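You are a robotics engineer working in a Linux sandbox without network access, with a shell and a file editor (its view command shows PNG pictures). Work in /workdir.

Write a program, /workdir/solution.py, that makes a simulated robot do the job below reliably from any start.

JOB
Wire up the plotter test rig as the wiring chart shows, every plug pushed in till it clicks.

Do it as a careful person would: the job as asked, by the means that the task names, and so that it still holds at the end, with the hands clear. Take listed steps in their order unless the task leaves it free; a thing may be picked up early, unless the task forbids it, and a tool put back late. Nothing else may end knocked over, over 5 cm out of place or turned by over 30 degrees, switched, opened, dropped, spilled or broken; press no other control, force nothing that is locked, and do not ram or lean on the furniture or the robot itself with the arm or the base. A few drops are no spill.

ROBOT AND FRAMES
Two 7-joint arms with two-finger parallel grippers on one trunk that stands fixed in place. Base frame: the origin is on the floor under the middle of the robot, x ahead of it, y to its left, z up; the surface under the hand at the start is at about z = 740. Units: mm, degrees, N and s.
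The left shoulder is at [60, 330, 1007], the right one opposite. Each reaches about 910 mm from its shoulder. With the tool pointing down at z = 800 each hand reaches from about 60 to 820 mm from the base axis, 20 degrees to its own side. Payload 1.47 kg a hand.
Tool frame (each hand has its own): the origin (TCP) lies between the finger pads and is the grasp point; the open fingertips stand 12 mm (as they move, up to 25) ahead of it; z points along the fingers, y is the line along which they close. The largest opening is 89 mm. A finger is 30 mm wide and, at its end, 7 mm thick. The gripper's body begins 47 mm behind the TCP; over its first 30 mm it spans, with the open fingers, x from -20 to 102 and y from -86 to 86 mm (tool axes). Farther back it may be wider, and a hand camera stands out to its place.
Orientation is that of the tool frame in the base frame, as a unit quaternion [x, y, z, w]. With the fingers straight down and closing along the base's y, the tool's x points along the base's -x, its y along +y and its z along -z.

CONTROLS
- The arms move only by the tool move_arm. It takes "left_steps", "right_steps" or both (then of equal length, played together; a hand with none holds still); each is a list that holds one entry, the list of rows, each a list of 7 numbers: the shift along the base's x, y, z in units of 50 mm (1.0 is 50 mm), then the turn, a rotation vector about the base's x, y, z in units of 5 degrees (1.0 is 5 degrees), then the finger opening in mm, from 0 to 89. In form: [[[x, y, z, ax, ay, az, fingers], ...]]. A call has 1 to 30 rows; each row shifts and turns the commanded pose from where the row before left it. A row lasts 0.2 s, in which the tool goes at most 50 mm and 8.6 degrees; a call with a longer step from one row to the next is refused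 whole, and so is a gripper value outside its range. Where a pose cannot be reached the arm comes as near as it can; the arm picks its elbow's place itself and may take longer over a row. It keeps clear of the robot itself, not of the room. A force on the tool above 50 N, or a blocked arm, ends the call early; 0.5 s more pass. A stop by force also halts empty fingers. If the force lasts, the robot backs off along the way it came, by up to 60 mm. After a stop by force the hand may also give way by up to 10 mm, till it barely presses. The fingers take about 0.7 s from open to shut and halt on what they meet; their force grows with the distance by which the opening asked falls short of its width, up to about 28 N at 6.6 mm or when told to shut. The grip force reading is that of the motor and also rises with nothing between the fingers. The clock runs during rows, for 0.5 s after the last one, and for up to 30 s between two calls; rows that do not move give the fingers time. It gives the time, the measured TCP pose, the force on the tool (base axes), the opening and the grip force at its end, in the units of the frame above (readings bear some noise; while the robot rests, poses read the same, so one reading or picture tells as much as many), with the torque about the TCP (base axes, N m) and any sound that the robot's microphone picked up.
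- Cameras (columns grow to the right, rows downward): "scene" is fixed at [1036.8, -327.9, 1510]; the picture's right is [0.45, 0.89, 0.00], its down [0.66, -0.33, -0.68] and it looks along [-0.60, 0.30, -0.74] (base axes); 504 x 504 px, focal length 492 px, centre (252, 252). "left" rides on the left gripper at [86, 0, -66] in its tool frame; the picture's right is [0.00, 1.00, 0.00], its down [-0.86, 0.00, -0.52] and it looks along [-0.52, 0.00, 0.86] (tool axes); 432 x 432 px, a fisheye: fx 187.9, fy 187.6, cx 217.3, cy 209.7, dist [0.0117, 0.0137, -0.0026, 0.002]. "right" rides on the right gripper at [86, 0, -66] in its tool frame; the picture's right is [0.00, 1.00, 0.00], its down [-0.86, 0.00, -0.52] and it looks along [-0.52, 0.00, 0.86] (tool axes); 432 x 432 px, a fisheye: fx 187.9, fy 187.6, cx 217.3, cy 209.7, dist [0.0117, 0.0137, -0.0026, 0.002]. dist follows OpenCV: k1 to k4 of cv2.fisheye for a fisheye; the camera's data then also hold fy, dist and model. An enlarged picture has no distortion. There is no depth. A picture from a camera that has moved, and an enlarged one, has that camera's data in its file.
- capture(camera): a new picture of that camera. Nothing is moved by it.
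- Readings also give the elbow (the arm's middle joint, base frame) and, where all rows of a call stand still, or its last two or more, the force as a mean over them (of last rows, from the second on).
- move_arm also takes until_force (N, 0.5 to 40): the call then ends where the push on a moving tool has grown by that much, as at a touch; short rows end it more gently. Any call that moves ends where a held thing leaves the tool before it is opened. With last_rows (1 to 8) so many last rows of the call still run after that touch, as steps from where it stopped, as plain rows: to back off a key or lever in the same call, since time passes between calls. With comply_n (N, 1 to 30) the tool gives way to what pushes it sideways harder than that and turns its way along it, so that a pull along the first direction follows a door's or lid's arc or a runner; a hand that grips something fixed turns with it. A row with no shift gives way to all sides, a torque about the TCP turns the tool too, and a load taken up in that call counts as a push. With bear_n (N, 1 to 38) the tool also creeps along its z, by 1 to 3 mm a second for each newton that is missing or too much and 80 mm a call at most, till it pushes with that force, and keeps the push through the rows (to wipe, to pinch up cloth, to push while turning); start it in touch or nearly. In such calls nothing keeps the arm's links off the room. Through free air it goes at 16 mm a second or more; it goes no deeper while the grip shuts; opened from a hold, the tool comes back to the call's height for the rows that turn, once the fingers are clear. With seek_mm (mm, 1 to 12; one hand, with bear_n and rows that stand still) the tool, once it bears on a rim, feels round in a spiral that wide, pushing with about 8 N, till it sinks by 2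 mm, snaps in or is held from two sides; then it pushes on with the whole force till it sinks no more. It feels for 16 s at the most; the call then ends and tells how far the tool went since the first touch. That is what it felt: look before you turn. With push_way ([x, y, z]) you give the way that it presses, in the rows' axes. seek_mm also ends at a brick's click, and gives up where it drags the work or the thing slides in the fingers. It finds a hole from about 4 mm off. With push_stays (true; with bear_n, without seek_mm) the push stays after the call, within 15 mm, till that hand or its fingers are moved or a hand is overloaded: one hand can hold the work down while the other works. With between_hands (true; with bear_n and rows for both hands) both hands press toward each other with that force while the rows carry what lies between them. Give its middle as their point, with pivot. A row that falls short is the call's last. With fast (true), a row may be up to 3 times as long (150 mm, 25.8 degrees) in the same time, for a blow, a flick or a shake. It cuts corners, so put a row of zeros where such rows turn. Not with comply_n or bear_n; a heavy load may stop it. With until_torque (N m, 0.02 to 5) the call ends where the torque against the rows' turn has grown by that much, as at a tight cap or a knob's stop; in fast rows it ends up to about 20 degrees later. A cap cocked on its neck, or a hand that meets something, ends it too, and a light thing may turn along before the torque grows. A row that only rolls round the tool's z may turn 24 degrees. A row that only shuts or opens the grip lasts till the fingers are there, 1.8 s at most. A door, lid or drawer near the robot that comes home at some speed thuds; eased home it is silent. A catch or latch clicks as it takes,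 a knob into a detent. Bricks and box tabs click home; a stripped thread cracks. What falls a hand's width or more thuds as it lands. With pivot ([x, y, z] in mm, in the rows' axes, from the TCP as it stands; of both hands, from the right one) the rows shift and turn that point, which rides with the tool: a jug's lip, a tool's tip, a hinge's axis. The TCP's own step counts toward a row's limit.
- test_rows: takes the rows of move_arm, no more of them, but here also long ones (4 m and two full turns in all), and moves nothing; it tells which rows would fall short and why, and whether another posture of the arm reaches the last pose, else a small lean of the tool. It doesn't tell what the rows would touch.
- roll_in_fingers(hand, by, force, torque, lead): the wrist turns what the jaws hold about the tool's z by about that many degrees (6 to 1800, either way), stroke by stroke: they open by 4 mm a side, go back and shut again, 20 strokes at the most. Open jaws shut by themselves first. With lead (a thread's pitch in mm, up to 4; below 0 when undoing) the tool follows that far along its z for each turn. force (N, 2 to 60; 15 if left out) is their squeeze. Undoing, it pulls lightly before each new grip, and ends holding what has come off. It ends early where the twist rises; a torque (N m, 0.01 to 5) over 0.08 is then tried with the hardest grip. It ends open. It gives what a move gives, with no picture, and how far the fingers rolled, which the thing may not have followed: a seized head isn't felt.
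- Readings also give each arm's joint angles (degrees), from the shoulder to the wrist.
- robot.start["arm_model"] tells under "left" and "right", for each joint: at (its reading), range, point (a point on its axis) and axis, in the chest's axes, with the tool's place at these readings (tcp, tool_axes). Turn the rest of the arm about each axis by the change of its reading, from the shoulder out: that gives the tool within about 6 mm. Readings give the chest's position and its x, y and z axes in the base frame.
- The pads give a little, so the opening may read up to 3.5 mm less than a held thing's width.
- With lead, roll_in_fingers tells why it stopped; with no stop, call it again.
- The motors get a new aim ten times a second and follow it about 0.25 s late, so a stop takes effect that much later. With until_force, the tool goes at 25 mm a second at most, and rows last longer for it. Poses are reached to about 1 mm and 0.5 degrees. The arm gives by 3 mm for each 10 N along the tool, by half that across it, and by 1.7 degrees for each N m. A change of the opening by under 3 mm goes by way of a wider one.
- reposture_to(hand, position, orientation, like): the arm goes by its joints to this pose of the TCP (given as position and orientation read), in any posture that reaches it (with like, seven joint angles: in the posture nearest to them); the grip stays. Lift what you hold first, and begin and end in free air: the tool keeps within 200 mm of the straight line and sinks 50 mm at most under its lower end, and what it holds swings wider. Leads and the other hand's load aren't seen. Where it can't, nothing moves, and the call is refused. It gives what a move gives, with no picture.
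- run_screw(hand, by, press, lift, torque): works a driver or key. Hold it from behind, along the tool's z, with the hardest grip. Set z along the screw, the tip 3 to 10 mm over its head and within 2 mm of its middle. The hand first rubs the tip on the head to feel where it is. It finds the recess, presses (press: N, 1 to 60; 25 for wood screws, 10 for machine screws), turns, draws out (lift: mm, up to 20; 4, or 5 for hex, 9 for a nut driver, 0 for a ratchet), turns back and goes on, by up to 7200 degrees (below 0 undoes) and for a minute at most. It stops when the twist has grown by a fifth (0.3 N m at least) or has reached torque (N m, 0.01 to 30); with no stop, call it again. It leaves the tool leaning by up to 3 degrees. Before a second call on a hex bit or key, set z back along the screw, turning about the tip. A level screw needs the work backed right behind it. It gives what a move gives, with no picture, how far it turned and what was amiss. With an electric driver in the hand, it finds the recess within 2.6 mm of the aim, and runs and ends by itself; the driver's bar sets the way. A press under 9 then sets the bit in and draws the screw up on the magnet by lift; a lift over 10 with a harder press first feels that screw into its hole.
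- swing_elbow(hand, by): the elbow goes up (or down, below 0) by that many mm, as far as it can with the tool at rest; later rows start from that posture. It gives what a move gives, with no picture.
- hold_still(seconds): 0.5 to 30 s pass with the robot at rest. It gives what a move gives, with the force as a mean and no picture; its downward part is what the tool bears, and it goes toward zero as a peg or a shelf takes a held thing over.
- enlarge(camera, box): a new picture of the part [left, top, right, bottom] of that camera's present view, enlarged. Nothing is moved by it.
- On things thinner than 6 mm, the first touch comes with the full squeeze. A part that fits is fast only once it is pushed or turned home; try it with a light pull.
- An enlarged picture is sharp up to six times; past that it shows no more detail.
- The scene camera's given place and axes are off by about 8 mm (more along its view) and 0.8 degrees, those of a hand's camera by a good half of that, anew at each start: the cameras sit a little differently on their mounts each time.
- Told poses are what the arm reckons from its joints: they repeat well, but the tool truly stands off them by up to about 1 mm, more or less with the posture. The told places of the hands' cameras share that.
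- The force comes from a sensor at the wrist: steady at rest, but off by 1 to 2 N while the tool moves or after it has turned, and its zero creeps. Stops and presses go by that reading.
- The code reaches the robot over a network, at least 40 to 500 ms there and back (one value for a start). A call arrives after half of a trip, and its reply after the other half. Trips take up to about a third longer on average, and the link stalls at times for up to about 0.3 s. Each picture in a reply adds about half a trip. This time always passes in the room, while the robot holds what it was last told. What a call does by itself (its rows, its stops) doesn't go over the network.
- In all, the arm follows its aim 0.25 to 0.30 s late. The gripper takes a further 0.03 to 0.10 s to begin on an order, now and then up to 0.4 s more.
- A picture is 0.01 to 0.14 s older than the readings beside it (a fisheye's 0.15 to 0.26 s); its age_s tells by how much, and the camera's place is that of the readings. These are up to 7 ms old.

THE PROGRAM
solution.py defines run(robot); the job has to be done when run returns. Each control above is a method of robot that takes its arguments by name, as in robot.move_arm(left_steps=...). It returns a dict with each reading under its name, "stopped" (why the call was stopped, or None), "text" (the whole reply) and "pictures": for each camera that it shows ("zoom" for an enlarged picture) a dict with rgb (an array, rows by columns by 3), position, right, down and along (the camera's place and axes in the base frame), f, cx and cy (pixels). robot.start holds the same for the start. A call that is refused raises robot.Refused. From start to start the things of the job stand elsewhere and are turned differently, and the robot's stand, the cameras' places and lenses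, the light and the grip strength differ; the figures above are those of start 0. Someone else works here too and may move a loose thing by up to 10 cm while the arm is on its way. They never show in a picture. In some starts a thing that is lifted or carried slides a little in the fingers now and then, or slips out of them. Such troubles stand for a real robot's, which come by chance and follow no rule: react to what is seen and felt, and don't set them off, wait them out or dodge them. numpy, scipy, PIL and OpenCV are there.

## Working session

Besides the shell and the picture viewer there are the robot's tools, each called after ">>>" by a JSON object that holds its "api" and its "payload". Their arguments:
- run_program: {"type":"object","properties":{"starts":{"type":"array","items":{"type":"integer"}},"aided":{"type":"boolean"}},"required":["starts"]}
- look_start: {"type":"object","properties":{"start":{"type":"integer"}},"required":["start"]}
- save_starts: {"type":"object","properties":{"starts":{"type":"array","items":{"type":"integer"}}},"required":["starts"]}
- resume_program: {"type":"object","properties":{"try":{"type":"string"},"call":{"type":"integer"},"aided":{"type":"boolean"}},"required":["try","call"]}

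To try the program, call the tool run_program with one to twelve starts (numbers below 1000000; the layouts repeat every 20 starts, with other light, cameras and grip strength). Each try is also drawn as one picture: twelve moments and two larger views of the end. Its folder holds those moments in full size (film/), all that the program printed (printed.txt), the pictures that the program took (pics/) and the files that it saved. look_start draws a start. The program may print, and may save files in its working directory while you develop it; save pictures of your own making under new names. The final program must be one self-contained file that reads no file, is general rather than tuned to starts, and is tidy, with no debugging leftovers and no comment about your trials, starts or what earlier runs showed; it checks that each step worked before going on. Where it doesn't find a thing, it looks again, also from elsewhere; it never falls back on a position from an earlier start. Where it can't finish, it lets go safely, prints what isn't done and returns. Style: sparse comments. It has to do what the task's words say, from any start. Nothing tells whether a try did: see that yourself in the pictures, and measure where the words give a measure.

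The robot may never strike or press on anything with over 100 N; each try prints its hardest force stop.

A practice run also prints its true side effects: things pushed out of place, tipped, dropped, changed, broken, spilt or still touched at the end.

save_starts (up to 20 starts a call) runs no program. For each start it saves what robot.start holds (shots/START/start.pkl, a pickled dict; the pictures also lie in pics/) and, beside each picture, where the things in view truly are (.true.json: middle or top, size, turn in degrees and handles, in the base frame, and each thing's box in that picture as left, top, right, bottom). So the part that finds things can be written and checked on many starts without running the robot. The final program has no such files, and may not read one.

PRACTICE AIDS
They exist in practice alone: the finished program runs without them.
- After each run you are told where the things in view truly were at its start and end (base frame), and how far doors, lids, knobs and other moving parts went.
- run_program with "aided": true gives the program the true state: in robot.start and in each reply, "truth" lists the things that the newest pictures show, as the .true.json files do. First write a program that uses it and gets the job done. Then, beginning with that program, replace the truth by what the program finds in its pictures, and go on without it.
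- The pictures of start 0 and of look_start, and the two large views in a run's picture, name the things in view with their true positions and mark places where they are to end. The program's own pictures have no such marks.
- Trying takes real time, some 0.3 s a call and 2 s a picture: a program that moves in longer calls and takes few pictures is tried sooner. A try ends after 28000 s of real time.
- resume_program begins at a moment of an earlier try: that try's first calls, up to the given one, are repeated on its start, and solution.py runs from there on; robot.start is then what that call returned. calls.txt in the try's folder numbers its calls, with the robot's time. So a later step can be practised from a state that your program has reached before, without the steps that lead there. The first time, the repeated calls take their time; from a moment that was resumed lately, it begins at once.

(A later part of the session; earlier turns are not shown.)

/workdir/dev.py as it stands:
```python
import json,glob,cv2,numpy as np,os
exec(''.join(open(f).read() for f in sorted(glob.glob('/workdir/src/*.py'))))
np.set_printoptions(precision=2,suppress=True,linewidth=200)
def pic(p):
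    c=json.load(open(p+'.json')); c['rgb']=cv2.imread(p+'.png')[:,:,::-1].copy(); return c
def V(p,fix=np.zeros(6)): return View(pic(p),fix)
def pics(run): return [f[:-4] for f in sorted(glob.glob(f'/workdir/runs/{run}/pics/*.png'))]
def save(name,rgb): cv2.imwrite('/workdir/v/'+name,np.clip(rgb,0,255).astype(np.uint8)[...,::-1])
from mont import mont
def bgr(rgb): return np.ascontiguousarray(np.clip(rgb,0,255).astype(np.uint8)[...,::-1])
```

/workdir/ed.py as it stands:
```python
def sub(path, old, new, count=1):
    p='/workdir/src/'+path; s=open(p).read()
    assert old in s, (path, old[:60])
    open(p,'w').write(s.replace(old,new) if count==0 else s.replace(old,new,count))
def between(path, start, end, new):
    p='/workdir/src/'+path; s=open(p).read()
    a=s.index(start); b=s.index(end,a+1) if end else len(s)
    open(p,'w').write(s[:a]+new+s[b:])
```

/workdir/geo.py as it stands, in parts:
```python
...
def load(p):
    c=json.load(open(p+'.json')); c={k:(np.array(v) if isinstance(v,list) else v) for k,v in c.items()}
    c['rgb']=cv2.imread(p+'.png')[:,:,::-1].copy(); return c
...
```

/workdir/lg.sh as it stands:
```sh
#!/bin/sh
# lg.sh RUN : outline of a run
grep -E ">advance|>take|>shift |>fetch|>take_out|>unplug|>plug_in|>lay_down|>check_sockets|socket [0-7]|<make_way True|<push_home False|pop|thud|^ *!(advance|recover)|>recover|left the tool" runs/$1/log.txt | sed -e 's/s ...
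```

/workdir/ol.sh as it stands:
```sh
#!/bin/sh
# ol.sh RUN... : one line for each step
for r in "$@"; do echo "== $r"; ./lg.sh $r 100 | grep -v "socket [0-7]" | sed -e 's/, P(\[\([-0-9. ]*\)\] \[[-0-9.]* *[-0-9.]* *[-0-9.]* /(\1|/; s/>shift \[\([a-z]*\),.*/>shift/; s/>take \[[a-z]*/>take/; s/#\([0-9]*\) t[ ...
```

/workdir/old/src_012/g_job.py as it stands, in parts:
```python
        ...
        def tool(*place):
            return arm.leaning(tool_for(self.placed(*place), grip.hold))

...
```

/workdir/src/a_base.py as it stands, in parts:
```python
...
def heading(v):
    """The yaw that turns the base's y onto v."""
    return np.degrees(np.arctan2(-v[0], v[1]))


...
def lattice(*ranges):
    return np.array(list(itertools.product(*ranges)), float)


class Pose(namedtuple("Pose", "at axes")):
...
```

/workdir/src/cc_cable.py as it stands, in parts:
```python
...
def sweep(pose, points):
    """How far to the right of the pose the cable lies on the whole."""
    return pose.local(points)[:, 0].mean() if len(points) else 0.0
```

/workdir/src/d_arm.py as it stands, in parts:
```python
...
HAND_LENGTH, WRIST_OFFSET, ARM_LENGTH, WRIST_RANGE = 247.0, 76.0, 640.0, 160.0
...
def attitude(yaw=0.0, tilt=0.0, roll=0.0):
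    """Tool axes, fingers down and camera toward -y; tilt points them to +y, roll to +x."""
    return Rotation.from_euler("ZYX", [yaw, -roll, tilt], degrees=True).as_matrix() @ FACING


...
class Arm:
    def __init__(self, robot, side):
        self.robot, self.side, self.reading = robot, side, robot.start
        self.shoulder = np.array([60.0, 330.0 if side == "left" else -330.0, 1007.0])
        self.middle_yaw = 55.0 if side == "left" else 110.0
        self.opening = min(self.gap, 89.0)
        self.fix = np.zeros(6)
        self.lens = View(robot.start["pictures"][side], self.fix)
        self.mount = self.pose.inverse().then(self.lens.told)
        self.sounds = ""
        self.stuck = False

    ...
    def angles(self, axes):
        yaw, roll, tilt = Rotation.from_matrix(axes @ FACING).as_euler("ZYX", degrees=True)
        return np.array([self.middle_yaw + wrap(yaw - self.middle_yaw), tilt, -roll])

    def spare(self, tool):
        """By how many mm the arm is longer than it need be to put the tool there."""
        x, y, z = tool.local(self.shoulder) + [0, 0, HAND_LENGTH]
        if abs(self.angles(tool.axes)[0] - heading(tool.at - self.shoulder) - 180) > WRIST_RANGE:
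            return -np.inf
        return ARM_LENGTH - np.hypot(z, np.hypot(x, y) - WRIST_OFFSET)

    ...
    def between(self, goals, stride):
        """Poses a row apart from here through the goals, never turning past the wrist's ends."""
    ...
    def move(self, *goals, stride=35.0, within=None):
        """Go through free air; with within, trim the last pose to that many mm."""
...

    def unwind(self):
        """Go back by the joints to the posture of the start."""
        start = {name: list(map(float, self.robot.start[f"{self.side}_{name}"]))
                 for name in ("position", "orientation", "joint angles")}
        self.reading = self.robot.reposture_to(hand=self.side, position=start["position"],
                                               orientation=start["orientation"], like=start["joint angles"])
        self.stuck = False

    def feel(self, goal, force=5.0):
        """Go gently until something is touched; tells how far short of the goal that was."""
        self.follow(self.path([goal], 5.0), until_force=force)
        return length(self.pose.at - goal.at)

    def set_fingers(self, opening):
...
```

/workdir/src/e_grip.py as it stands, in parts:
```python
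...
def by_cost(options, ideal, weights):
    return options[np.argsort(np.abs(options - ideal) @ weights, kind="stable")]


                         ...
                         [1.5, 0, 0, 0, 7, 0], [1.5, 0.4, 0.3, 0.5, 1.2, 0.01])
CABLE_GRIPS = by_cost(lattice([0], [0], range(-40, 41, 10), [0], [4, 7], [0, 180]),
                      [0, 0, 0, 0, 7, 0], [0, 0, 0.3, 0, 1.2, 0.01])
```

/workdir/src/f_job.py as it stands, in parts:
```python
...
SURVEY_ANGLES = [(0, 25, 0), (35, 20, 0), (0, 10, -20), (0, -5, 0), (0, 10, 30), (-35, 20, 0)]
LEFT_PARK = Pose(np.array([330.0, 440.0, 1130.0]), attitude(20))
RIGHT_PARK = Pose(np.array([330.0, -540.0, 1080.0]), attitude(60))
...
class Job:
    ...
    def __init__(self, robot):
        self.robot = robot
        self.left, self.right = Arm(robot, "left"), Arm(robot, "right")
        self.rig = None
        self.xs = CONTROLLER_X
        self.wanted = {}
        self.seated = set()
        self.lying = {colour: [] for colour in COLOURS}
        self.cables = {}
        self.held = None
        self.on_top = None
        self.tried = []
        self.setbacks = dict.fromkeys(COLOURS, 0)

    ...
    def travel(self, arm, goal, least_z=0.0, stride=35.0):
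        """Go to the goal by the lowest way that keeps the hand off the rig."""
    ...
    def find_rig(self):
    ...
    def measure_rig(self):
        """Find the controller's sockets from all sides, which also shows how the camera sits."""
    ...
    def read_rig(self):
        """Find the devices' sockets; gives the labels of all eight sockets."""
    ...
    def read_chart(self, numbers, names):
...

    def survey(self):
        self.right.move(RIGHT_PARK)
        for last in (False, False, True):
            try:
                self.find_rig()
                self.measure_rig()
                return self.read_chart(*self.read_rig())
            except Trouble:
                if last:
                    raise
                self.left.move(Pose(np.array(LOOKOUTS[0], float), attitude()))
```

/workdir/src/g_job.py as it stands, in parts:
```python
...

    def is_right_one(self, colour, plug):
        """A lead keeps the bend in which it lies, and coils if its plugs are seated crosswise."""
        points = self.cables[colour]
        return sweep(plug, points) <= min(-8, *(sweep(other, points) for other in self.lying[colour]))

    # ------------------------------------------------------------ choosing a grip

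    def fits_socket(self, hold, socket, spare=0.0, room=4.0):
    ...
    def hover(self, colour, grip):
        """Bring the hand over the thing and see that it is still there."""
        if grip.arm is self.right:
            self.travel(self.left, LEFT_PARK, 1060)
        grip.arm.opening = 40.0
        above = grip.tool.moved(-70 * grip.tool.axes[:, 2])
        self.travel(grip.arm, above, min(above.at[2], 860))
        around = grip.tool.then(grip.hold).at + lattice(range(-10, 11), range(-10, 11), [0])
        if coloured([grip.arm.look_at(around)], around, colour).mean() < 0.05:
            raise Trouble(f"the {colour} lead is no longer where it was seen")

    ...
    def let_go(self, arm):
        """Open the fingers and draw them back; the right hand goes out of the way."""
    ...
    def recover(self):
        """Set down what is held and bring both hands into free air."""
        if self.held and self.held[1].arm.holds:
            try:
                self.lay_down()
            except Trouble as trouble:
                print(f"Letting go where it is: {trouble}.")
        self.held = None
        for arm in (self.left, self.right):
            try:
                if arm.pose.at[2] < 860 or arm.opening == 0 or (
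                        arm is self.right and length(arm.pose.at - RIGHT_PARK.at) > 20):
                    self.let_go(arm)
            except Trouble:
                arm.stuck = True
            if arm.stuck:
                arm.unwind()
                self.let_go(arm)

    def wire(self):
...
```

```bash
cd /workdir && cat runs/017_start4/log.txt | cut -c1-200; python3 - <<'E'
import pickle
for s in range(20):
    d=pickle.load(open(f'/workdir/shots/{s}/start.pkl','rb'))
    print(s,[round(v) for v in d['right_position']],[round(v) for v in d['right_joint angles']],[round(v) for v in d['left_position']],[round(v) for v in d['left_joint angles']])
E
./ol.sh 017_start2 017_start6 017_start7 017_start8 | sed -e 's/take([^)]*)/take/g; s/ plug_in / in/g; s/ unplug [^;]*; pop#[0-9]* / un/g; s/ recover//; s/!advance//' | tr '\n' ' ' | sed 's/==/\n==/g; s/>adv//g';  A=1 N=28 S=2.0 python3 ov.py 017_start2
```

```text
>survey []
  #1 t3 r n27 [389.6, -420.8, 1068.3] F [-0.9, -2.6, 0.0] g 88.9     el [336, -220, 993]
  !survey the right arm did not get there (it fell short)
rig None [-60. -20.  20.  60.] [0.0, 0.0, 0.0, 0.0, 0.0, 0.0] {}
0 [415, -205, 1043] [80, -33, -48, 123, -24, 81, -138] [378, 100, 1104] [42, -16, -5, 111, -2, 85, -143]
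1 [665, -330, 966] [-43, 45, 67, 79, -41, 82, -158] [449, 112, 1098] [83, -9, -48, 102, -7, 84, -145]
2 [550, -330, 1057] [104, -30, -84, 98, -30, 86, -157] [381, 90, 1057] [49, -16, -11, 118, -3, 77, -140]
3 [550, -330, 1084] [108, -40, -78, 92, -39, 96, -151] [360, 154, 1084] [60, -28, -23, 122, -10, 84, -139]
4 [434, -330, 1059] [-64, -35, 48, 121, 25, 85, 156] [388, 50, 1058] [36, -9, 4, 112, 1, 77, -140]
5 [424, -187, 1032] [81, -28, -49, 123, -21, 78, -139] [358, 160, 1107] [61, -28, -23, 118, -11, 88, -139]
6 [406, -222, 1056] [78, -36, -45, 123, -25, 84, -139] [423, 189, 1053] [39, -18, -15, 121, -5, 77, -154]
7 [420, -194, 1014] [81, -30, -50, 126, -23, 75, -139] [378, 103, 1096] [51, -17, -13, 113, -4, 84, -141]
8 [353, -170, 1119] [64, -31, -25, 117, -12, 91, -138] [380, 95, 1062] [50, -16, -12, 118, -3, 78, -140]
9 [383, -85, 1076] [46, -14, -8, 114, -2, 80, -141] [412, 212, 1058] [84, -37, -48, 121, -27, 85, -136]
10 [402, -231, 1106] [78, -36, -42, 116, -23, 92, -140] [381, 90, 1112] [49, -15, -10, 108, -3, 86, -141]
11 [550, -330, 1083] [106, -35, -81, 93, -34, 92, -154] [376, 108, 1083] [53, -19, -14, 116, -5, 82, -141]
12 [398, -237, 1080] [77, -39, -43, 121, -25, 90, -139] [430, 169, 1020] [39, -15, -14, 123, -4, 72, -153]
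13 [354, -169, 1116] [64, -31, -25, 118, -12, 91, -138] [360, 155, 1113] [61, -27, -22, 116, -10, 89, -139]
14 [482, -314, 1012] [73, -25, -61, 120, -22, 74, -159] [380, 93, 1066] [39, -16, -2, 117, -1, 79, -143]
15 [549, -330, 966] [-73, 52, 99, 108, -52, 85, -143] [304, 100, 1113] [40, -27, 2, 118, 1, 88, -138]
16 [422, -191, 1044] [82, -30, -49, 121, -22, 80, -138] [371, 126, 1086] [61, -23, -22, 118, -8, 83, -139]
17 [433, -330, 1038] [67, -37, -51, 124, -28, 83, -154] [498, 68, 1039] [17, 6, 14, 98, -2, 76, -148]
18 [433, -241, 1075] [92, -42, -54, 116, -33, 92, -135] [376, 110, 1074] [52, -19, -14, 118, -5, 80, -141]
19 [451, -230, 1013] [94, -40, -62, 122, -35, 82, -135] [358, 158, 1101] [72, -31, -30, 119, -15, 88, -134]

== 017_start2  ance [blue] take in[1] un in[7]  [blue] take in[1]  [green] fetch  [green] take;  the fingers closed to 21 mm, not 16  [green] fetch;  the green lead is no longer where it was seen  [green] fetch;  the green lead is no longer where it was seen  [green] fetch  [green] fetch  [green] fetch  [green] fetch  [green] fetch  [green] fetch  [green] fetch;  the fingers closed to 0 mm, not 4  [green] fetch;  the fingers closed to 0 mm, not 4  [green] fetch  [green] fetch  [green] fetch  [green] fetch  [green] fetch;  the fingers closed to 0 mm, not 4  [green] take in[6]  [green] shift [green] take_out [6] un lay_down  [green] fetch  [green] take in[6]  [green] take in[3]  [red] fetch  [red] take in[2]  [red] take in[4]  [yellow] fetch  [yellow] take in[0]  [yellow] take in[5] check_sockets;  
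== 017_start6  ance [blue] fetch  [blue] take in[1] un in[7]  [blue] shift [blue] take lay_down  [blue] take in[1]  [green] fetch  [green] take in[3] un in[6]  [green] take in[3]  [red] fetch  [red] take in[2]  [red] take in[4]  [yellow] fetch  [yellow] take in[0]  [yellow] take in[5] check_sockets;  
== 017_start7  ance [blue] take in[1] un in[7]  [blue] take in[1]  [green] fetch  [green] take in[3] un in[6]  [green] take in[3]  [red] fetch shift [red];  the red lead cannot be gripped where it lies  [red] fetch shift [red];  the red lead cannot be gripped where it lies  [red] fetch shift [red];  the red lead cannot be gripped where it lies  [red] fetch shift [red];  the red lead cannot be gripped where it lies  [red] fetch  [red] take in[2]  [red] take in[4]  [yellow] fetch  [yellow] take in[0]  [yellow] take in[5] check_sockets;  
== 017_start8  ance [blue] fetch;  the fingers closed to 0 mm, not 4  [blue] fetch  [blue] fetch  [blue] take in[1] un in[7]  [blue] take in[1]  [green] fetch  [green] take in[3] un in[6]  [green] take in[3]  [red] fetch  [red] fetch  [red] take in[2]  [red] take in[4]  [yellow] fetch  [yellow] take in[0]  [yellow] take in[5] check_sockets;  
```

View /workdir/v/a.png

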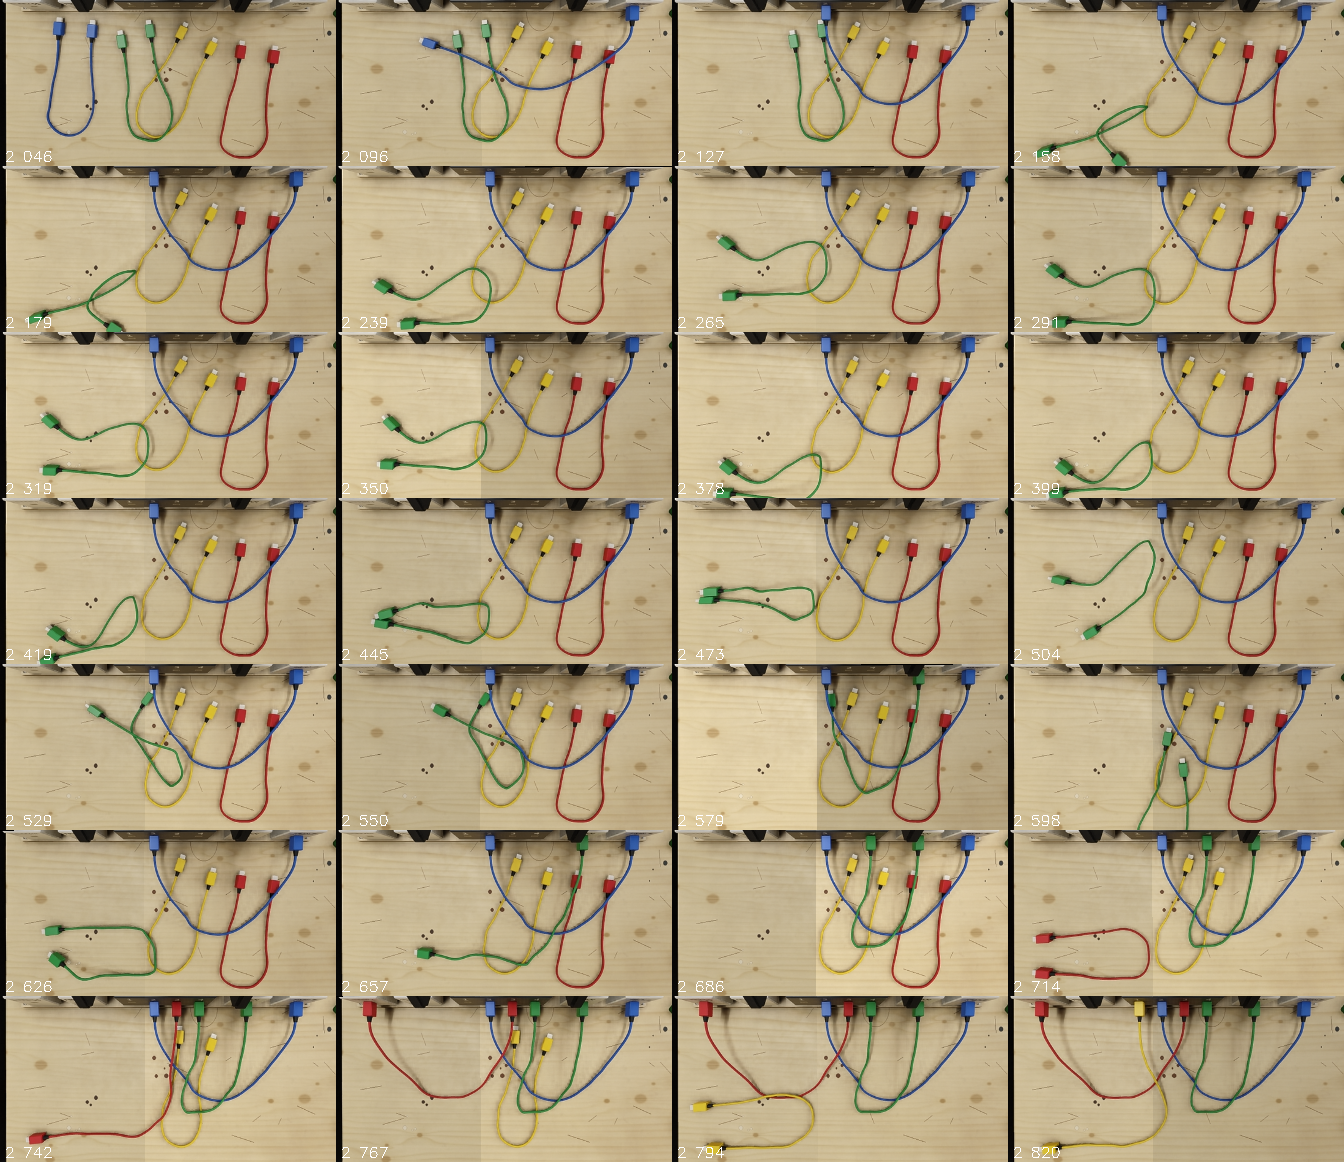

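```bash
cd /workdir && python3 - <<'E'
from ed import *
g='g_job.py'
between(g,'    def is_right_one(','    # ------------------------------------------------------------ choosing a grip','''    def is_right_one(self, colour, plug):
        """A lead keeps the bend in which it lies, and coils if its plugs are seated crosswise."""
        points = self.cables[colour]
        return sweep(plug, points) <= min((sweep(other, points) for other in self.lying[colour]
                                           if other is not plug), default=0)

''')
between('d_arm.py','    def unwind(','    def feel(','''    def unwind(self):
        """Go home by the joints, with the elbow up and the wrist in the middle of its range."""
        like = [self.sign * (heading(self.home.at - self.shoulder) + 90), -20, 0, 115, 0, 85,
                -self.sign * self.twist(self.home)]
        try:
            self.reading = self.robot.reposture_to(
                hand=self.side, position=self.home.at.tolist(), like=list(map(float, like)),
                orientation=Rotation.from_matrix(self.home.axes).as_quat().tolist())
        except self.robot.Refused:
            self.move(self.home)
        self.stuck = False

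''')
between('d_arm.py','    def __init__(self, robot, side):','        self.middle_yaw','''    def __init__(self, robot, side, home):
        self.robot, self.side, self.home, self.reading = robot, side, home, robot.start
        self.sign = 1 if side == "right" else -1
        self.shoulder = np.array([60.0, -330.0 * self.sign, 1007.0])
''')
sub('d_arm.py','''    def spare(self, tool):''','''    def twist(self, tool):
        return self.angles(tool.axes)[0] - heading(tool.at - self.shoulder) - 180

    def spare(self, tool):''')
sub('d_arm.py','if abs(self.angles(tool.axes)[0] - heading(tool.at - self.shoulder) - 180) > WRIST_RANGE:','if abs(self.twist(tool)) > WRIST_RANGE:')
sub('f_job.py','Arm(robot, "left"), Arm(robot, "right")','Arm(robot, "left", LEFT_HOME), Arm(robot, "right", RIGHT_PARK)')
sub('f_job.py','LEFT_PARK = ','LEFT_HOME = Pose(np.array([440.0, 0.0, 1120.0]), attitude())\nLEFT_PARK = ')
between('f_job.py','    def survey(self):',None,'''    def survey(self):
        self.right.unwind()
        for last in (False, False, True):
            try:
                self.left.unwind()
                self.find_rig()
                self.measure_rig()
                return self.read_chart(*self.read_rig())
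            except Trouble:
                if last:
                    raise
                self.travel(self.left, LEFT_HOME) if self.rig else None
''')
sub('f_job.py','''                self.travel(self.left, LEFT_HOME) if self.rig else None
''','')
sub(g,'''                arm.unwind()
                self.let_go(arm)
''','''                arm.unwind()
''')
sub(g,'lattice(range(-10, 11), range(-10, 11), [0])','lattice(range(-20, 21), range(-20, 21), [0])')
sub(g,'around, colour).mean() < 0.05:','around, colour).mean() < 0.03:')
between('e_grip.py','CABLE_GRIPS = ',None,'''CABLE_GRIPS = by_cost(lattice([0], [0], range(-50, 51, 10), [-20, 0, 20], [4, 8, 14], [0, 180]),
                      [0, 0, 0, 0, 14, 0], [0, 0, 0.3, 0.6, 1.2, 0.01])
''')
E
cat t10.py | head -40; grep -n -B22 "cannot be gripped" runs/017_start7/log.txt | grep -E "enlarge|fetch" | head; ls runs/017_start7/pics | sed -n '150,170p' | tr '\n' ' '
```

```text
from t9 import *
import time
def _log(*a): pass
rigs=pickle.load(open('rigs.pkl','rb'))
for s in (0,1,5,9,17,18):
    j=job(s); j.rig=Pose(*rigs[s][:2]); j.wanted={0:'yellow',5:'yellow',1:'blue',7:'blue',2:'red',4:'red',3:'green',6:'green'}
    P=pics(f'009_start{s}')[3:]; views=[V(P[i],rigs[s][2]) for i in (5,6)]
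    t=time.time()
    for c in COLOURS: 
        f=j.plugs_in(views,c); j.lying[c]=[p for sc,p in f[:2] if sc>.8]
    t1=time.time(); j.cables=j.cables_in(views,(-320,335),(-320,-9)); t2=time.time()
    print(s,j.leads_to_do(),[len(j.cables[c]) for c in COLOURS],round(t1-t,1),round(t2-t1,1))
    for c in j.leads_to_do():
        own,dev=j.sockets_of(c); o=[]
        for p in j.lying[c]:
            t=time.time()
            g=j.plugging_grip(c,p,own if j.is_far(dev) else dev); a=j.shifting_grip(c,p,True); h=j.shifting_grip(c,p)
            o.append(f"{j.rig.local(p.at)[:2].round()} now {g and j.left.angles(g.tool.axes)[1].round()} later {bool(a)} shift {h and (h.arm.side,h.arm.angles(h.tool.axes).round().tolist())} {time.time()-t:.1f}s")
        pl=[(round(k),j.rig.local(q.at)[:2].round().tolist()) for p in j.lying[c] for k,q in j.clear_places(c,p.at)[:1]]
        print('  ',c,' | '.join(o),"place",pl,j.is_covered(c))
356-          #206 enlarge
357-          #208 enlarge
359-            #210 enlarge
363-            #212 enlarge
369-        >fetch [red]
370-        <fetch False
383-          #215 enlarge
384-          #217 enlarge
386-            #219 enlarge
390-            #221 enlarge
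323_zoom.png 333_zoom.json 333_zoom.png 343_zoom.json 343_zoom.png 345_zoom.json 345_zoom.png 347_zoom.json 347_zoom.png 350_zoom.json 350_zoom.png 352_zoom.json 352_zoom.png 362_zoom.json 362_zoom.png 369_zoom.json 369_zoom.png 371_zoom.json 371_zoom.png 373_zoom.json 373_zoom.png 
```

```bash
cd /workdir && ls && wc -l src/*.py debug.py && cat build.sh
```

```text
build.sh
col.py
debug.py
dev.py
e1.py
e2.py
e3.py
e4.py
e5.py
e6.py
e7.py
e8.py
ed.py
geo.py
lg.sh
mont.py
ol.sh
old
ov.py
pics
reach.py
rigs.pkl
runs
shots
solution.py
src
start0
t1.py
t10.py
t2.py
t3.py
t4.py
t5.py
t6.py
t7.py
t8.py
t9.py
v
xlib.py
  161 src/a_base.py
  171 src/b_rig.py
  158 src/c_plug.py
   64 src/cc_cable.py
  176 src/d_arm.py
   62 src/e_grip.py
  156 src/f_job.py
  472 src/g_job.py
   83 debug.py
 1503 total
#!/bin/sh
cd /workdir
if [ "$1" = final ]; then cat src/*.py > solution.py; else cat src/*.py debug.py $2 > solution.py; fi
python3 -c "import solution" && wc -l solution.py
```

```bash
cd /workdir && cat src/a_base.py src/d_arm.py
```

```text
"""Wire the plotter test rig as its chart shows.

Lengths are in mm and angles in degrees. A plug's own frame has its origin in the middle of
the coloured body, y toward the nose and z across the thin side. The rig's frame has its
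origin on the table under the middle of the controller's front, with y into the sockets.
"""
import itertools
from collections import namedtuple

import cv2
import numpy as np
from scipy.optimize import least_squares, linear_sum_assignment
from scipy.spatial import KDTree
from scipy.spatial.transform import Rotation

TABLE_Z = 740.0
COLOURS = ("red", "yellow", "green", "blue")
UP = np.array([0.0, 0.0, 1.0])


class Trouble(Exception):
    """A step did not work; the job may go on by looking again."""


def unit(v):
    v = np.asarray(v, float)
    return v / np.maximum(np.linalg.norm(v, axis=-1, keepdims=True), 1e-9)


def length(v):
    return np.linalg.norm(v, axis=-1)


def turn(vector):
    return Rotation.from_rotvec(vector, degrees=True).as_matrix()


def turn_vector(matrix):
    return Rotation.from_matrix(matrix).as_rotvec(degrees=True)


def wrap(angle):
    return (angle + 180.0) % 360.0 - 180.0


def heading(v):
    """The yaw that turns the base's y onto v."""
    return np.degrees(np.arctan2(-v[0], v[1]))


def distances(points, others):
    """How far each point is from the nearest of the others, seen from above."""
    points, others = np.asarray(points), np.reshape(others, (-1, 3))
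    return np.minimum(KDTree(others[:, :2]).query(points[..., :2])[0], 1e4)


def lattice(*ranges):
    return np.array(list(itertools.product(*ranges)), float)


class Pose(namedtuple("Pose", "at axes")):
    def world(self, local):
        return np.asarray(local, float) @ self.axes.T + self.at

    def local(self, world):
        return (np.asarray(world, float) - self.at) @ self.axes

    def then(self, other):
        return Pose(self.world(other.at), self.axes @ other.axes)

    def inverse(self):
        return Pose(-self.at @ self.axes, self.axes.T)

    def moved(self, shift):
        return Pose(self.at + shift, self.axes)


class View:
    """A picture with its camera; fix is the error of the camera's mount (shift, turn)."""

    def __init__(self, picture, fix):
        self.rgb = np.asarray(picture["rgb"], np.float32)
        self.focal = np.array([picture["f"], picture.get("fy") or picture["f"]])
        self.centre = np.array([picture["cx"], picture["cy"]])
        self.dist = picture.get("dist")
        axes = np.array([picture["right"], picture["down"], picture["along"]], float).T
        self.told = Pose(np.asarray(picture["position"], float), axes)
        self.correct(fix)

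    def correct(self, fix):
        self.pose = self.told.then(Pose(fix[:3], turn(fix[3:])))

    def pixels(self, local):
        if self.dist is None:
            flat = local[..., :2] / np.maximum(local[..., 2:], 1e-3)
        else:
            angle = np.arctan2(length(local[..., :2]), local[..., 2])
            angle = angle * np.polyval([*self.dist[::-1], 1.0], angle ** 2)
            flat = unit(local[..., :2]) * angle[..., None]
        return flat * self.focal + self.centre - 0.5

    def project(self, points):
        return self.pixels(self.pose.local(points))

    def sees(self, points, margin=0):
        uv = self.project(points)
        return ((uv >= margin) & (uv <= np.array(self.rgb.shape[1::-1]) - 1 - margin)).all(-1)

    def sample(self, points):
        return look_up(self.rgb, self.project(points))


def look_up(image, uv):
    uv = np.clip(uv, -9, 9999).astype(np.float32)
    return cv2.remap(image, uv[..., 0], uv[..., 1], cv2.INTER_LINEAR)


class Sheet:
    """A grid of points on the x-y plane of a pose, for looking at that plane squarely."""

    def __init__(self, pose, x_range, y_range, step):
        self.pose, self.step = pose, step
        self.corner = np.array([x_range[0], y_range[1]], float)
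        columns, rows = np.meshgrid(np.arange(round((x_range[1] - x_range[0]) / step) + 1),
                                    np.arange(round((y_range[1] - y_range[0]) / step) + 1))
        self.points = self.point(np.dstack([columns, rows]))

    def point(self, uv):
        xy = self.corner + np.asarray(uv, float) * [self.step, -self.step]
        return self.pose.world(np.concatenate([xy, np.zeros_like(xy[..., :1])], -1))

    def pixel(self, points):
        return (self.pose.local(points)[..., :2] - self.corner) / [self.step, -self.step]


def level(z):
    return Pose(np.array([0.0, 0.0, z]), np.eye(3))


def tint(rgb, colour):
    """How much each pixel has of a colour; it counts as that colour from 1 on."""
    r, g, b = np.moveaxis(rgb, -1, 0)
    top = rgb.max(-1) + 25.0
    if colour == "red":
        return (r - np.maximum(g, b) - 1.5 * np.maximum(g - b, 0)) / top / 0.17
    if colour == "green":
        return (g - np.maximum(r, b) - 2) / top / 0.09
    if colour == "blue":
        return (b - np.maximum(r, g) - np.maximum(r - g, 0) - 4) / top / 0.11
    if colour == "purple":
        return (b - g) / top / 0.05
    return ((np.minimum(r, g) - b) / top - 0.25) / 0.17


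def blobs(mask):
    count, labels, stats, _ = cv2.connectedComponentsWithStats(mask.astype(np.uint8))
    return [(labels == i, stats[i]) for i in range(1, count) if stats[i, 4] >= 6]


def disc(radius):
    return cv2.getStructuringElement(cv2.MORPH_ELLIPSE, (2 * radius + 1, 2 * radius + 1))


# ---------------------------------------------------------------- arms

FACING = np.array([[0.0, -1.0, 0.0], [-1.0, 0.0, 0.0], [0.0, 0.0, -1.0]])
FINGERTIP, FINGER_HALF = 24.7, 15.0
HAND_LENGTH, WRIST_OFFSET, ARM_LENGTH, WRIST_RANGE = 247.0, 76.0, 640.0, 160.0
PICTURE_SIZE, SHARPEST_BOX, WIDEST_BOX = 432, 72, 230


def attitude(yaw=0.0, tilt=0.0, roll=0.0):
    """Tool axes, fingers down and camera toward -y; tilt points them to +y, roll to +x."""
    return Rotation.from_euler("ZYX", [yaw, -roll, tilt], degrees=True).as_matrix() @ FACING


def hand_points(opening):
    """Points on the skin of the fingers, knuckles, body and camera, in the tool frame."""
    inner, across = opening / 2, np.linspace(-FINGER_HALF, FINGER_HALF, 5)
    half = np.vstack([lattice(across, [inner, inner + 7], [FINGERTIP, 20]),
                      lattice(across, [inner, inner + 7, inner + 13.5], [16.5, 8, 0, -10, -20]),
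                      lattice([-6, 6], [inner / 2 + 37], [-28]), lattice([-6, 6], [61], [-41]),
                      lattice([-24, 0, 24], [0, 25, 51], [-47]),
                      lattice([-37, 0, 37], [0, 25, 51], [-72, -100, -140, -190, -240]),
                      lattice([70, 104], [22], [-50, -90])])
    return np.vstack([half, half * [1, -1, 1]])


class Arm:
    def __init__(self, robot, side, home):
        self.robot, self.side, self.home, self.reading = robot, side, home, robot.start
        self.sign = 1 if side == "right" else -1
        self.shoulder = np.array([60.0, -330.0 * self.sign, 1007.0])
        self.middle_yaw = 55.0 if side == "left" else 110.0
        self.opening = min(self.gap, 89.0)
        self.fix = np.zeros(6)
        self.lens = View(robot.start["pictures"][side], self.fix)
        self.mount = self.pose.inverse().then(self.lens.told)
        self.sounds = ""
        self.stuck = False

    @property
    def pose(self):
        return Pose(np.array(self.reading[self.side + "_position"], float),
                    Rotation.from_quat(self.reading[self.side + "_orientation"]).as_matrix())

    @property
    def gap(self):
        return float(self.reading[self.side + "_finger_gap"])

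    @property
    def holds(self):
        return self.opening == 0 and self.gap > 0.8

    def angles(self, axes):
        yaw, roll, tilt = Rotation.from_matrix(axes @ FACING).as_euler("ZYX", degrees=True)
        return np.array([self.middle_yaw + wrap(yaw - self.middle_yaw), tilt, -roll])

    def twist(self, tool):
        return self.angles(tool.axes)[0] - heading(tool.at - self.shoulder) - 180

    def spare(self, tool):
        """By how many mm the arm is longer than it need be to put the tool there."""
        x, y, z = tool.local(self.shoulder) + [0, 0, HAND_LENGTH]
        if abs(self.twist(tool)) > WRIST_RANGE:
            return -np.inf
        return ARM_LENGTH - np.hypot(z, np.hypot(x, y) - WRIST_OFFSET)

    def leaning(self, tool):
        """The pose with the hand leant toward the shoulder as far as it takes to reach it."""
        axis, wanted = unit(np.cross(UP, self.shoulder - tool.at)), np.interp(tool.at[2], [860, 1000], [-7, 20])
        best = tool
        for angle in range(2, 81, 2):
            if not -np.inf < self.spare(best) < wanted:
                break
            best = max(best, Pose(tool.at, turn(axis * angle) @ tool.axes), key=self.spare)
        return best

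    def between(self, goals, stride):
        """Poses a row apart from here through the goals, never turning past the wrist's ends."""
        poses = [self.pose]
        for goal in goals:
            start = poses[-1]
            first, last = self.angles(start.axes), self.angles(goal.axes)
            count = int(np.ceil(max(length(goal.at - start.at) / stride,
                                    np.abs(last - first).sum() / min(8.0, stride), 1) - 1e-6))
            poses += [Pose(start.at + share * (goal.at - start.at), attitude(*first + share * (last - first)))
                      for share in np.arange(1, count + 1) / count]
        return poses[1:]

    def path(self, goals, stride=35.0):
        return self.between([self.leaning(pose) for pose in self.between(goals, stride)], stride)

    def play(self, steps, **options):
        """Run rows of (shift, turn); tells why they were stopped, or None."""
        rows = [[*map(float, step / np.repeat([50, 5], 3)), float(self.opening)] for step in steps]
        for first in range(0, len(rows), 30):
            self.reading = self.robot.move_arm(**{self.side + "_steps": [rows[first:first + 30]]}, **options)
            self.sounds += f" {self.reading.get('heard') or ''}"
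            if self.reading["stopped"]:
                break
        return self.reading["stopped"]

    def follow(self, poses, **options):
        return self.play([np.concatenate([b.at - a.at, turn_vector(b.axes @ a.axes.T)])
                          for a, b in zip([self.pose, *poses], poses)], **options)

    def move(self, *goals, stride=35.0, within=None):
        """Go through free air; with within, trim the last pose to that many mm."""
        poses = self.path(goals, stride)
        stopped = self.follow(poses)
        if stopped and "left the tool" in stopped and self.holds:
            reached = np.argmin([length(pose.at - self.pose.at) for pose in poses])
            stopped = self.follow(self.path(poses[reached:], stride + 1))
        for _ in range(3):
            if stopped or not within or length(self.pose.at - goals[-1].at) <= within:
                break
            stopped = self.follow(self.path(goals[-1:]))
        self.stuck = not stopped and length(self.pose.at - poses[-1].at) > 8
        if stopped or self.stuck:
            raise Trouble(f"the {self.side} arm did not get there ({stopped or 'it fell short'})")

    def unwind(self):
        """Go home by the joints, with the elbow up and the wrist in the middle of its range."""
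        like = [self.sign * (heading(self.home.at - self.shoulder) + 90), -20, 0, 115, 0, 85,
                -self.sign * self.twist(self.home)]
        try:
            self.reading = self.robot.reposture_to(
                hand=self.side, position=self.home.at.tolist(), like=list(map(float, like)),
                orientation=Rotation.from_matrix(self.home.axes).as_quat().tolist())
        except self.robot.Refused:
            self.move(self.home)
        self.stuck = False

    def feel(self, goal, force=5.0):
        """Go gently until something is touched; tells how far short of the goal that was."""
        self.follow(self.path([goal], 5.0), until_force=force)
        return length(self.pose.at - goal.at)

    def set_fingers(self, opening):
        self.opening = opening
        self.play(np.zeros((1, 6)))

    def capture(self):
        self.play(np.zeros((1, 6)))
        return View(self.robot.capture(camera=self.side)["pictures"][self.side], self.fix)

    def look_at(self, points, rest=True):
        """An enlarged picture that takes in these points."""
        if rest:
            self.play(np.zeros((1, 6)))
        camera = self.pose.then(self.mount).then(Pose(self.fix[:3], turn(self.fix[3:])))
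        uv = self.lens.pixels(camera.local(points))
        half = np.clip((uv.max(0) - uv.min(0)).max(), SHARPEST_BOX, WIDEST_BOX) / 2
        middle = np.clip((uv.max(0) + uv.min(0)) / 2, half, PICTURE_SIZE - half)
        box = [int(round(edge)) for edge in (*middle - half, *middle + half)]
        return View(self.robot.enlarge(camera=self.side, box=box)["pictures"]["zoom"], self.fix)

    def viewpoint(self, point, axes, distance):
        """The tool's pose from which its camera sees the point, clear of the fingers."""
        sight = turn([0, 8, 0]) @ self.mount.axes[:, 2]
        return Pose(point - axes @ (self.mount.at + distance * sight), axes)


class Obstacles:
    """Boxes that the hand keeps off, each a pose with its lower and upper corner."""

    def __init__(self, boxes):
        self.at = np.array([pose.world(np.add(low, high) / 2) for pose, low, high in boxes])
        self.axes = np.array([pose.axes for pose, _, _ in boxes])
        self.half = np.array([np.subtract(high, low) / 2 for _, low, high in boxes])

    def room(self, tool, opening):
        """The least distance of the hand from any box; below 0 inside one."""
        local = (tool.world(hand_points(opening))[None] - self.at[:, None]) @ self.axes
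        outside = np.abs(local) - self.half[:, None]
        return float((length(np.maximum(outside, 0)) + np.minimum(outside.max(-1), 0)).min())
```

```bash
cd /workdir && cat src/e_grip.py src/f_job.py
```

```text
# ---------------------------------------------------------------- grips

# hold is the pose of the gripped thing in the tool frame
Grip = namedtuple("Grip", "arm tool opening hold width")
SIDE_POINTS = lattice([0], np.linspace(-12, 12, 9), np.linspace(-5.5, 5.5, 6))
PLUG, CABLE = (PLUG_WIDTH, PLUG_HEIGHT), (CABLE_WIDTH, CABLE_WIDTH)
PLUG_DIAGONAL, TOPPLING_ROLL = 20.2, 52.0


def hold_of(ahead, deep, tilt=0.0, roll=0.0, yaw=0.0):
    """The hold on a plug that is ahead of the fingers' middle by so much."""
    return Pose(np.array([-ahead, 0.0, deep]), attitude(yaw, tilt, roll).T)


def tool_for(plug, hold):
    return plug.then(hold.inverse())


def pad_share(hold):
    """The share of the plug's side that lies on the pads."""
    x, _, z = hold.world(SIDE_POINTS).T
    return np.mean((np.abs(x) < FINGER_HALF - 0.5) & (z < FINGERTIP - 1))


def table_grip(arm, thing, size, floor, ahead, tilt, askew, slack, flip):
    """A grip on a lying thing of that width and height, the lowest fingertip floor above the table."""
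    width, height = size
    flip += 180 * (arm.side == "right")
    axes = attitude(heading(thing.axes[:, 1]) + askew + flip, tilt)
    opening = width + 2 * slack + 32 * np.sin(np.radians(abs(askew)))
    tips = np.array([[ahead - FINGER_HALF, 0, FINGERTIP], [ahead + FINGER_HALF, 0, FINGERTIP]])
    deep = (floor - height / 2 - (tips @ axes[2]).min()) / -axes[2, 2]
    middle = np.array([*thing.at[:2], TABLE_Z + height / 2])
    tool = Pose(middle - axes @ [-ahead, 0, deep], axes)
    return Grip(arm, tool, opening, hold_of(ahead, deep, tilt, 0, flip), width)


def fouls(grip, own, others):
    """Whether the fingers would meet a cable; only the lead's own may be between them."""
    points = np.vstack([own, others])
    x, y, z = grip.tool.local(points + CABLE_WIDTH / 2 * UP).T
    margin = np.where(points[:, 2] > TABLE_Z + 6, 4.0, 1.0)
    outer = grip.opening / 2 + np.where(z > 18, 7, 13.5)
    met = (z < FINGERTIP) & (np.abs(x) < FINGER_HALF + margin) & (np.abs(y) < outer + margin)
    met[:len(own)] &= np.abs(y[:len(own)]) > 9
    return met.sum() > 2


def by_cost(options, ideal, weights):
    return options[np.argsort(np.abs(options - ideal) @ weights, kind="stable")]


# floor, ahead, tilt, askew, slack, flip
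PLUGGING_GRIPS = by_cost(lattice([2, 5.5], [8, 11, 14], range(-5, 26, 5), [-20, -10, 0, 10, 20], [3, 6], [0]),
                         [2, 11, 0, 0, 6, 0], [1.5, 1, 0.4, 0.5, 1.2, 0])
SHIFTING_GRIPS = by_cost(lattice([1.5, 5.5], [-12, -6, 0, 6, 12, 17], range(-40, 41, 10), [-24, -12, 0, 12, 24],
                                 [3, 7], [0, 180]),
                         [1.5, 0, 0, 0, 7, 0], [1.5, 0.4, 0.3, 0.5, 1.2, 0.01])
CABLE_GRIPS = by_cost(lattice([0], [0], range(-50, 51, 10), [-20, 0, 20], [4, 8, 14], [0, 180]),
                      [0, 0, 0, 0, 14, 0], [0, 0, 0.3, 0.6, 1.2, 0.01])


# ---------------------------------------------------------------- the job

LOOKOUTS = [(480, 0, 1080), (450, 150, 1130), (450, -130, 1080), (570, 20, 1130)]
SURVEY_ANGLES = [(0, 25, 0), (35, 20, 0), (0, 10, -20), (0, -5, 0), (0, 10, 30), (-35, 20, 0)]
LEFT_HOME = Pose(np.array([440.0, 0.0, 1120.0]), attitude())
LEFT_PARK = Pose(np.array([330.0, 440.0, 1130.0]), attitude(20))
RIGHT_PARK = Pose(np.array([330.0, -540.0, 1080.0]), attitude(60))
SEATED = Pose(np.array([0.0, -BODY_END - 0.5, SOCKET_Z]), np.eye(3))
LANDING_X, LANDING_Y, HANGING = -260.0, -230.0, 475.0
STANDOFF, MOST_STEPS, MOST_SETBACKS = 31.0, 100, 20


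class Job:
    """Sockets 0 to 3 are the controller's and 4 to 7 the devices', each from left to right."""

    def __init__(self, robot):
        self.robot = robot
        self.left, self.right = Arm(robot, "left", LEFT_HOME), Arm(robot, "right", RIGHT_PARK)
        self.rig = None
        self.xs = CONTROLLER_X
        self.wanted = {}
        self.seated = set()
        self.lying = {colour: [] for colour in COLOURS}
        self.cables = {}
        self.held = None
        self.on_top = None
        self.tried = []
        self.setbacks = dict.fromkeys(COLOURS, 0)

    # ------------------------------------------------------------ where things are

    def seat(self, socket, back=0.0):
        """The pose of a plug that is home in the socket, or that much short of it."""
        return self.rig.then(SEATED.moved([self.xs[socket], -back, 0]))

    def placed(self, x, y, z, yaw=0.0):
        return self.rig.then(Pose(np.array([x, y, z], float), turn([0, 0, yaw])))

    def sockets_of(self, colour):
        """The lead's socket on the controller and that on its device."""
        return sorted(socket for socket in self.wanted if self.wanted[socket] == colour)

    def seated_of(self, colour):
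        return [socket for socket in self.sockets_of(colour) if socket in self.seated]

    def obstacles(self, lying=False, but=None):
        boxes = [(self.rig, (-295, -8, -20), (295, 100, 9)), (self.rig, (-83, 0, 0), (83, 80, 78)),
                 (self.rig, (-75, 10, 0), (75, 70, 88)),
                 (chart_plane(self.rig), (-290, 0, -20), (290, 310, 10))]
        for x in self.xs[4:]:
            boxes += [(self.rig, (x - 30, 0, 0), (x + 30, 80, 67)), (self.rig, (x - 26, 9, 0), (x + 26, 70, 131))]
        plugs = [(self.seat(socket), 20) for socket in self.seated]
        if lying:
            plugs += [(plug, 2) for found in self.lying.values() for plug in found]
        for plug, stub in plugs:
            if but is None or length(plug.at - but.at) > 11:
                boxes += [(plug, (-8, -BODY_END, -6.5), (8, BODY_END, 6.5)),
                          (plug, (-4.5, BOOT_END - stub, -4), (4.5, NOSE_END, 4))]
        return Obstacles(boxes)

    def travel(self, arm, goal, least_z=0.0, stride=35.0):
        """Go to the goal by the lowest way that keeps the hand off the rig."""
        obstacles, start, opening = self.obstacles(), arm.pose, max(arm.opening, arm.gap)
        needed = min(10, *(obstacles.room(end, opening) - 1 for end in (start, goal)))
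        for z in np.maximum([0, 860, 900, 940, 990, 1060], least_z):
            way = [end.moved(max(z - end.at[2], 0) * UP) for end in (start, goal)] + [goal]
            way = way[bool(start.at[2] >= z):3 - bool(goal.at[2] >= z)]
            if all(obstacles.room(pose, opening) > needed for pose in arm.path(way, 15)):
                return arm.move(*way, stride=stride)
        raise Trouble("there is no free way for the hand")

    def lookout(self, x=0.0):
        """The pose from which the left camera looks straight down on the leads."""
        return self.rig.then(Pose(np.array([x, -30.0, 230.0]), attitude(0, -31)))

    def face_corners(self, left, right):
        return self.rig.world(lattice([left, right], [0], [SOCKET_Z - 20, SOCKET_Z + 35]))

    def view_from(self, x, angles):
        """Look at the rig's front there, with the hand rolled further if the arm is too short."""
        poses = [self.left.viewpoint(front_of(self.rig, x).at, self.rig.axes @ attitude(*np.add(angles, [0, 0, roll])), 220)
                 for roll in range(0, 46, 5)]
        self.travel(self.left, next((pose for pose in poses if self.left.spare(pose) > 15), poses[-1]))

    # ------------------------------------------------------------ survey

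    def find_rig(self):
        for place in LOOKOUTS:
            self.left.move(Pose(np.array(place, float), attitude()))
            self.rig = find_board(self.left.capture())
            if self.rig is not None:
                self.travel(self.left, self.lookout())
                self.rig = find_board(self.left.capture()) or self.rig
                return
        raise Trouble("the rig was not found")

    def measure_rig(self):
        """Find the controller's sockets from all sides, which also shows how the camera sits."""
        sightings = []
        for angles in SURVEY_ANGLES:
            self.view_from(0, angles)
            view = self.left.look_at(self.face_corners(-95, 95))
            sightings += [(view, i, uv) for i, uv in find_controller_sockets(view, self.rig).items()]
            if len(sightings) >= 4:
                self.rig, self.left.fix, miss = adjust(self.rig, sightings)
        if len(sightings) < 12 or miss > 1:
            raise Trouble("the controller's sockets were not found")

    def read_rig(self):
        """Find the devices' sockets; gives the labels of all eight sockets."""
        numbers, devices = {}, {}
        for x, angles in ((0, (0, 25, 0)), (-90, (15, 20, 0)), (90, (-25, 20, 0)), (0, (0, 12, 0))):
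            self.view_from(x, angles)
            if len(numbers) < 4:
                view = self.left.look_at(self.face_corners(-95, 95))
                labels = {i: socket_label(view, self.rig, at, True) for i, at in enumerate(CONTROLLER_X)}
                numbers.update({i: label for i, label in labels.items() if label is not None})
            for side in (-1, 1):
                if x * side >= 0 and len(devices) < 4:
                    view = self.left.look_at(self.face_corners(100 * side, 290 * side))
                    for at in find_device_sockets(view, self.rig):
                        label = socket_label(view, self.rig, at, False)
                        if label is not None and all(abs(at - other) > 30 for other in devices):
                            devices[at] = label
            if len(numbers) == 4 and len(devices) == 4:
                self.xs = np.concatenate([CONTROLLER_X, sorted(devices)])
                return [numbers[i] for i in range(4)], [devices[at] for at in sorted(devices)]
        raise Trouble("not all sockets and their labels were found")

    def read_chart(self, numbers, names):
        corners = chart_plane(self.rig).world(lattice([-260, 0, 260], [60, 280], [0]))
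        for x, y, tilt in ((0, 60, 20), (-60, 20, 25), (30, 0, 25), (-20, 90, 15)):
            self.travel(self.left, self.rig.then(Pose(np.array([x - 20, y, 360.0]), attitude(0, tilt))))
            rows = chart_rows(self.left.look_at(corners), self.rig)
            if len(rows) == 4:
                starts = pair_off([ends[0] for ends in rows.values()], numbers)
                finishes = pair_off([ends[1] for ends in rows.values()], names)
                if starts and finishes:
                    for colour, start, finish in zip(rows, starts, finishes):
                        self.wanted[int(start)] = self.wanted[4 + int(finish)] = colour
                    return
        raise Trouble("the chart could not be read")

    def survey(self):
        self.right.unwind()
        for last in (False, False, True):
            try:
                self.left.unwind()
                self.find_rig()
                self.measure_rig()
                return self.read_chart(*self.read_rig())
            except Trouble:
                if last:
                    raise
```

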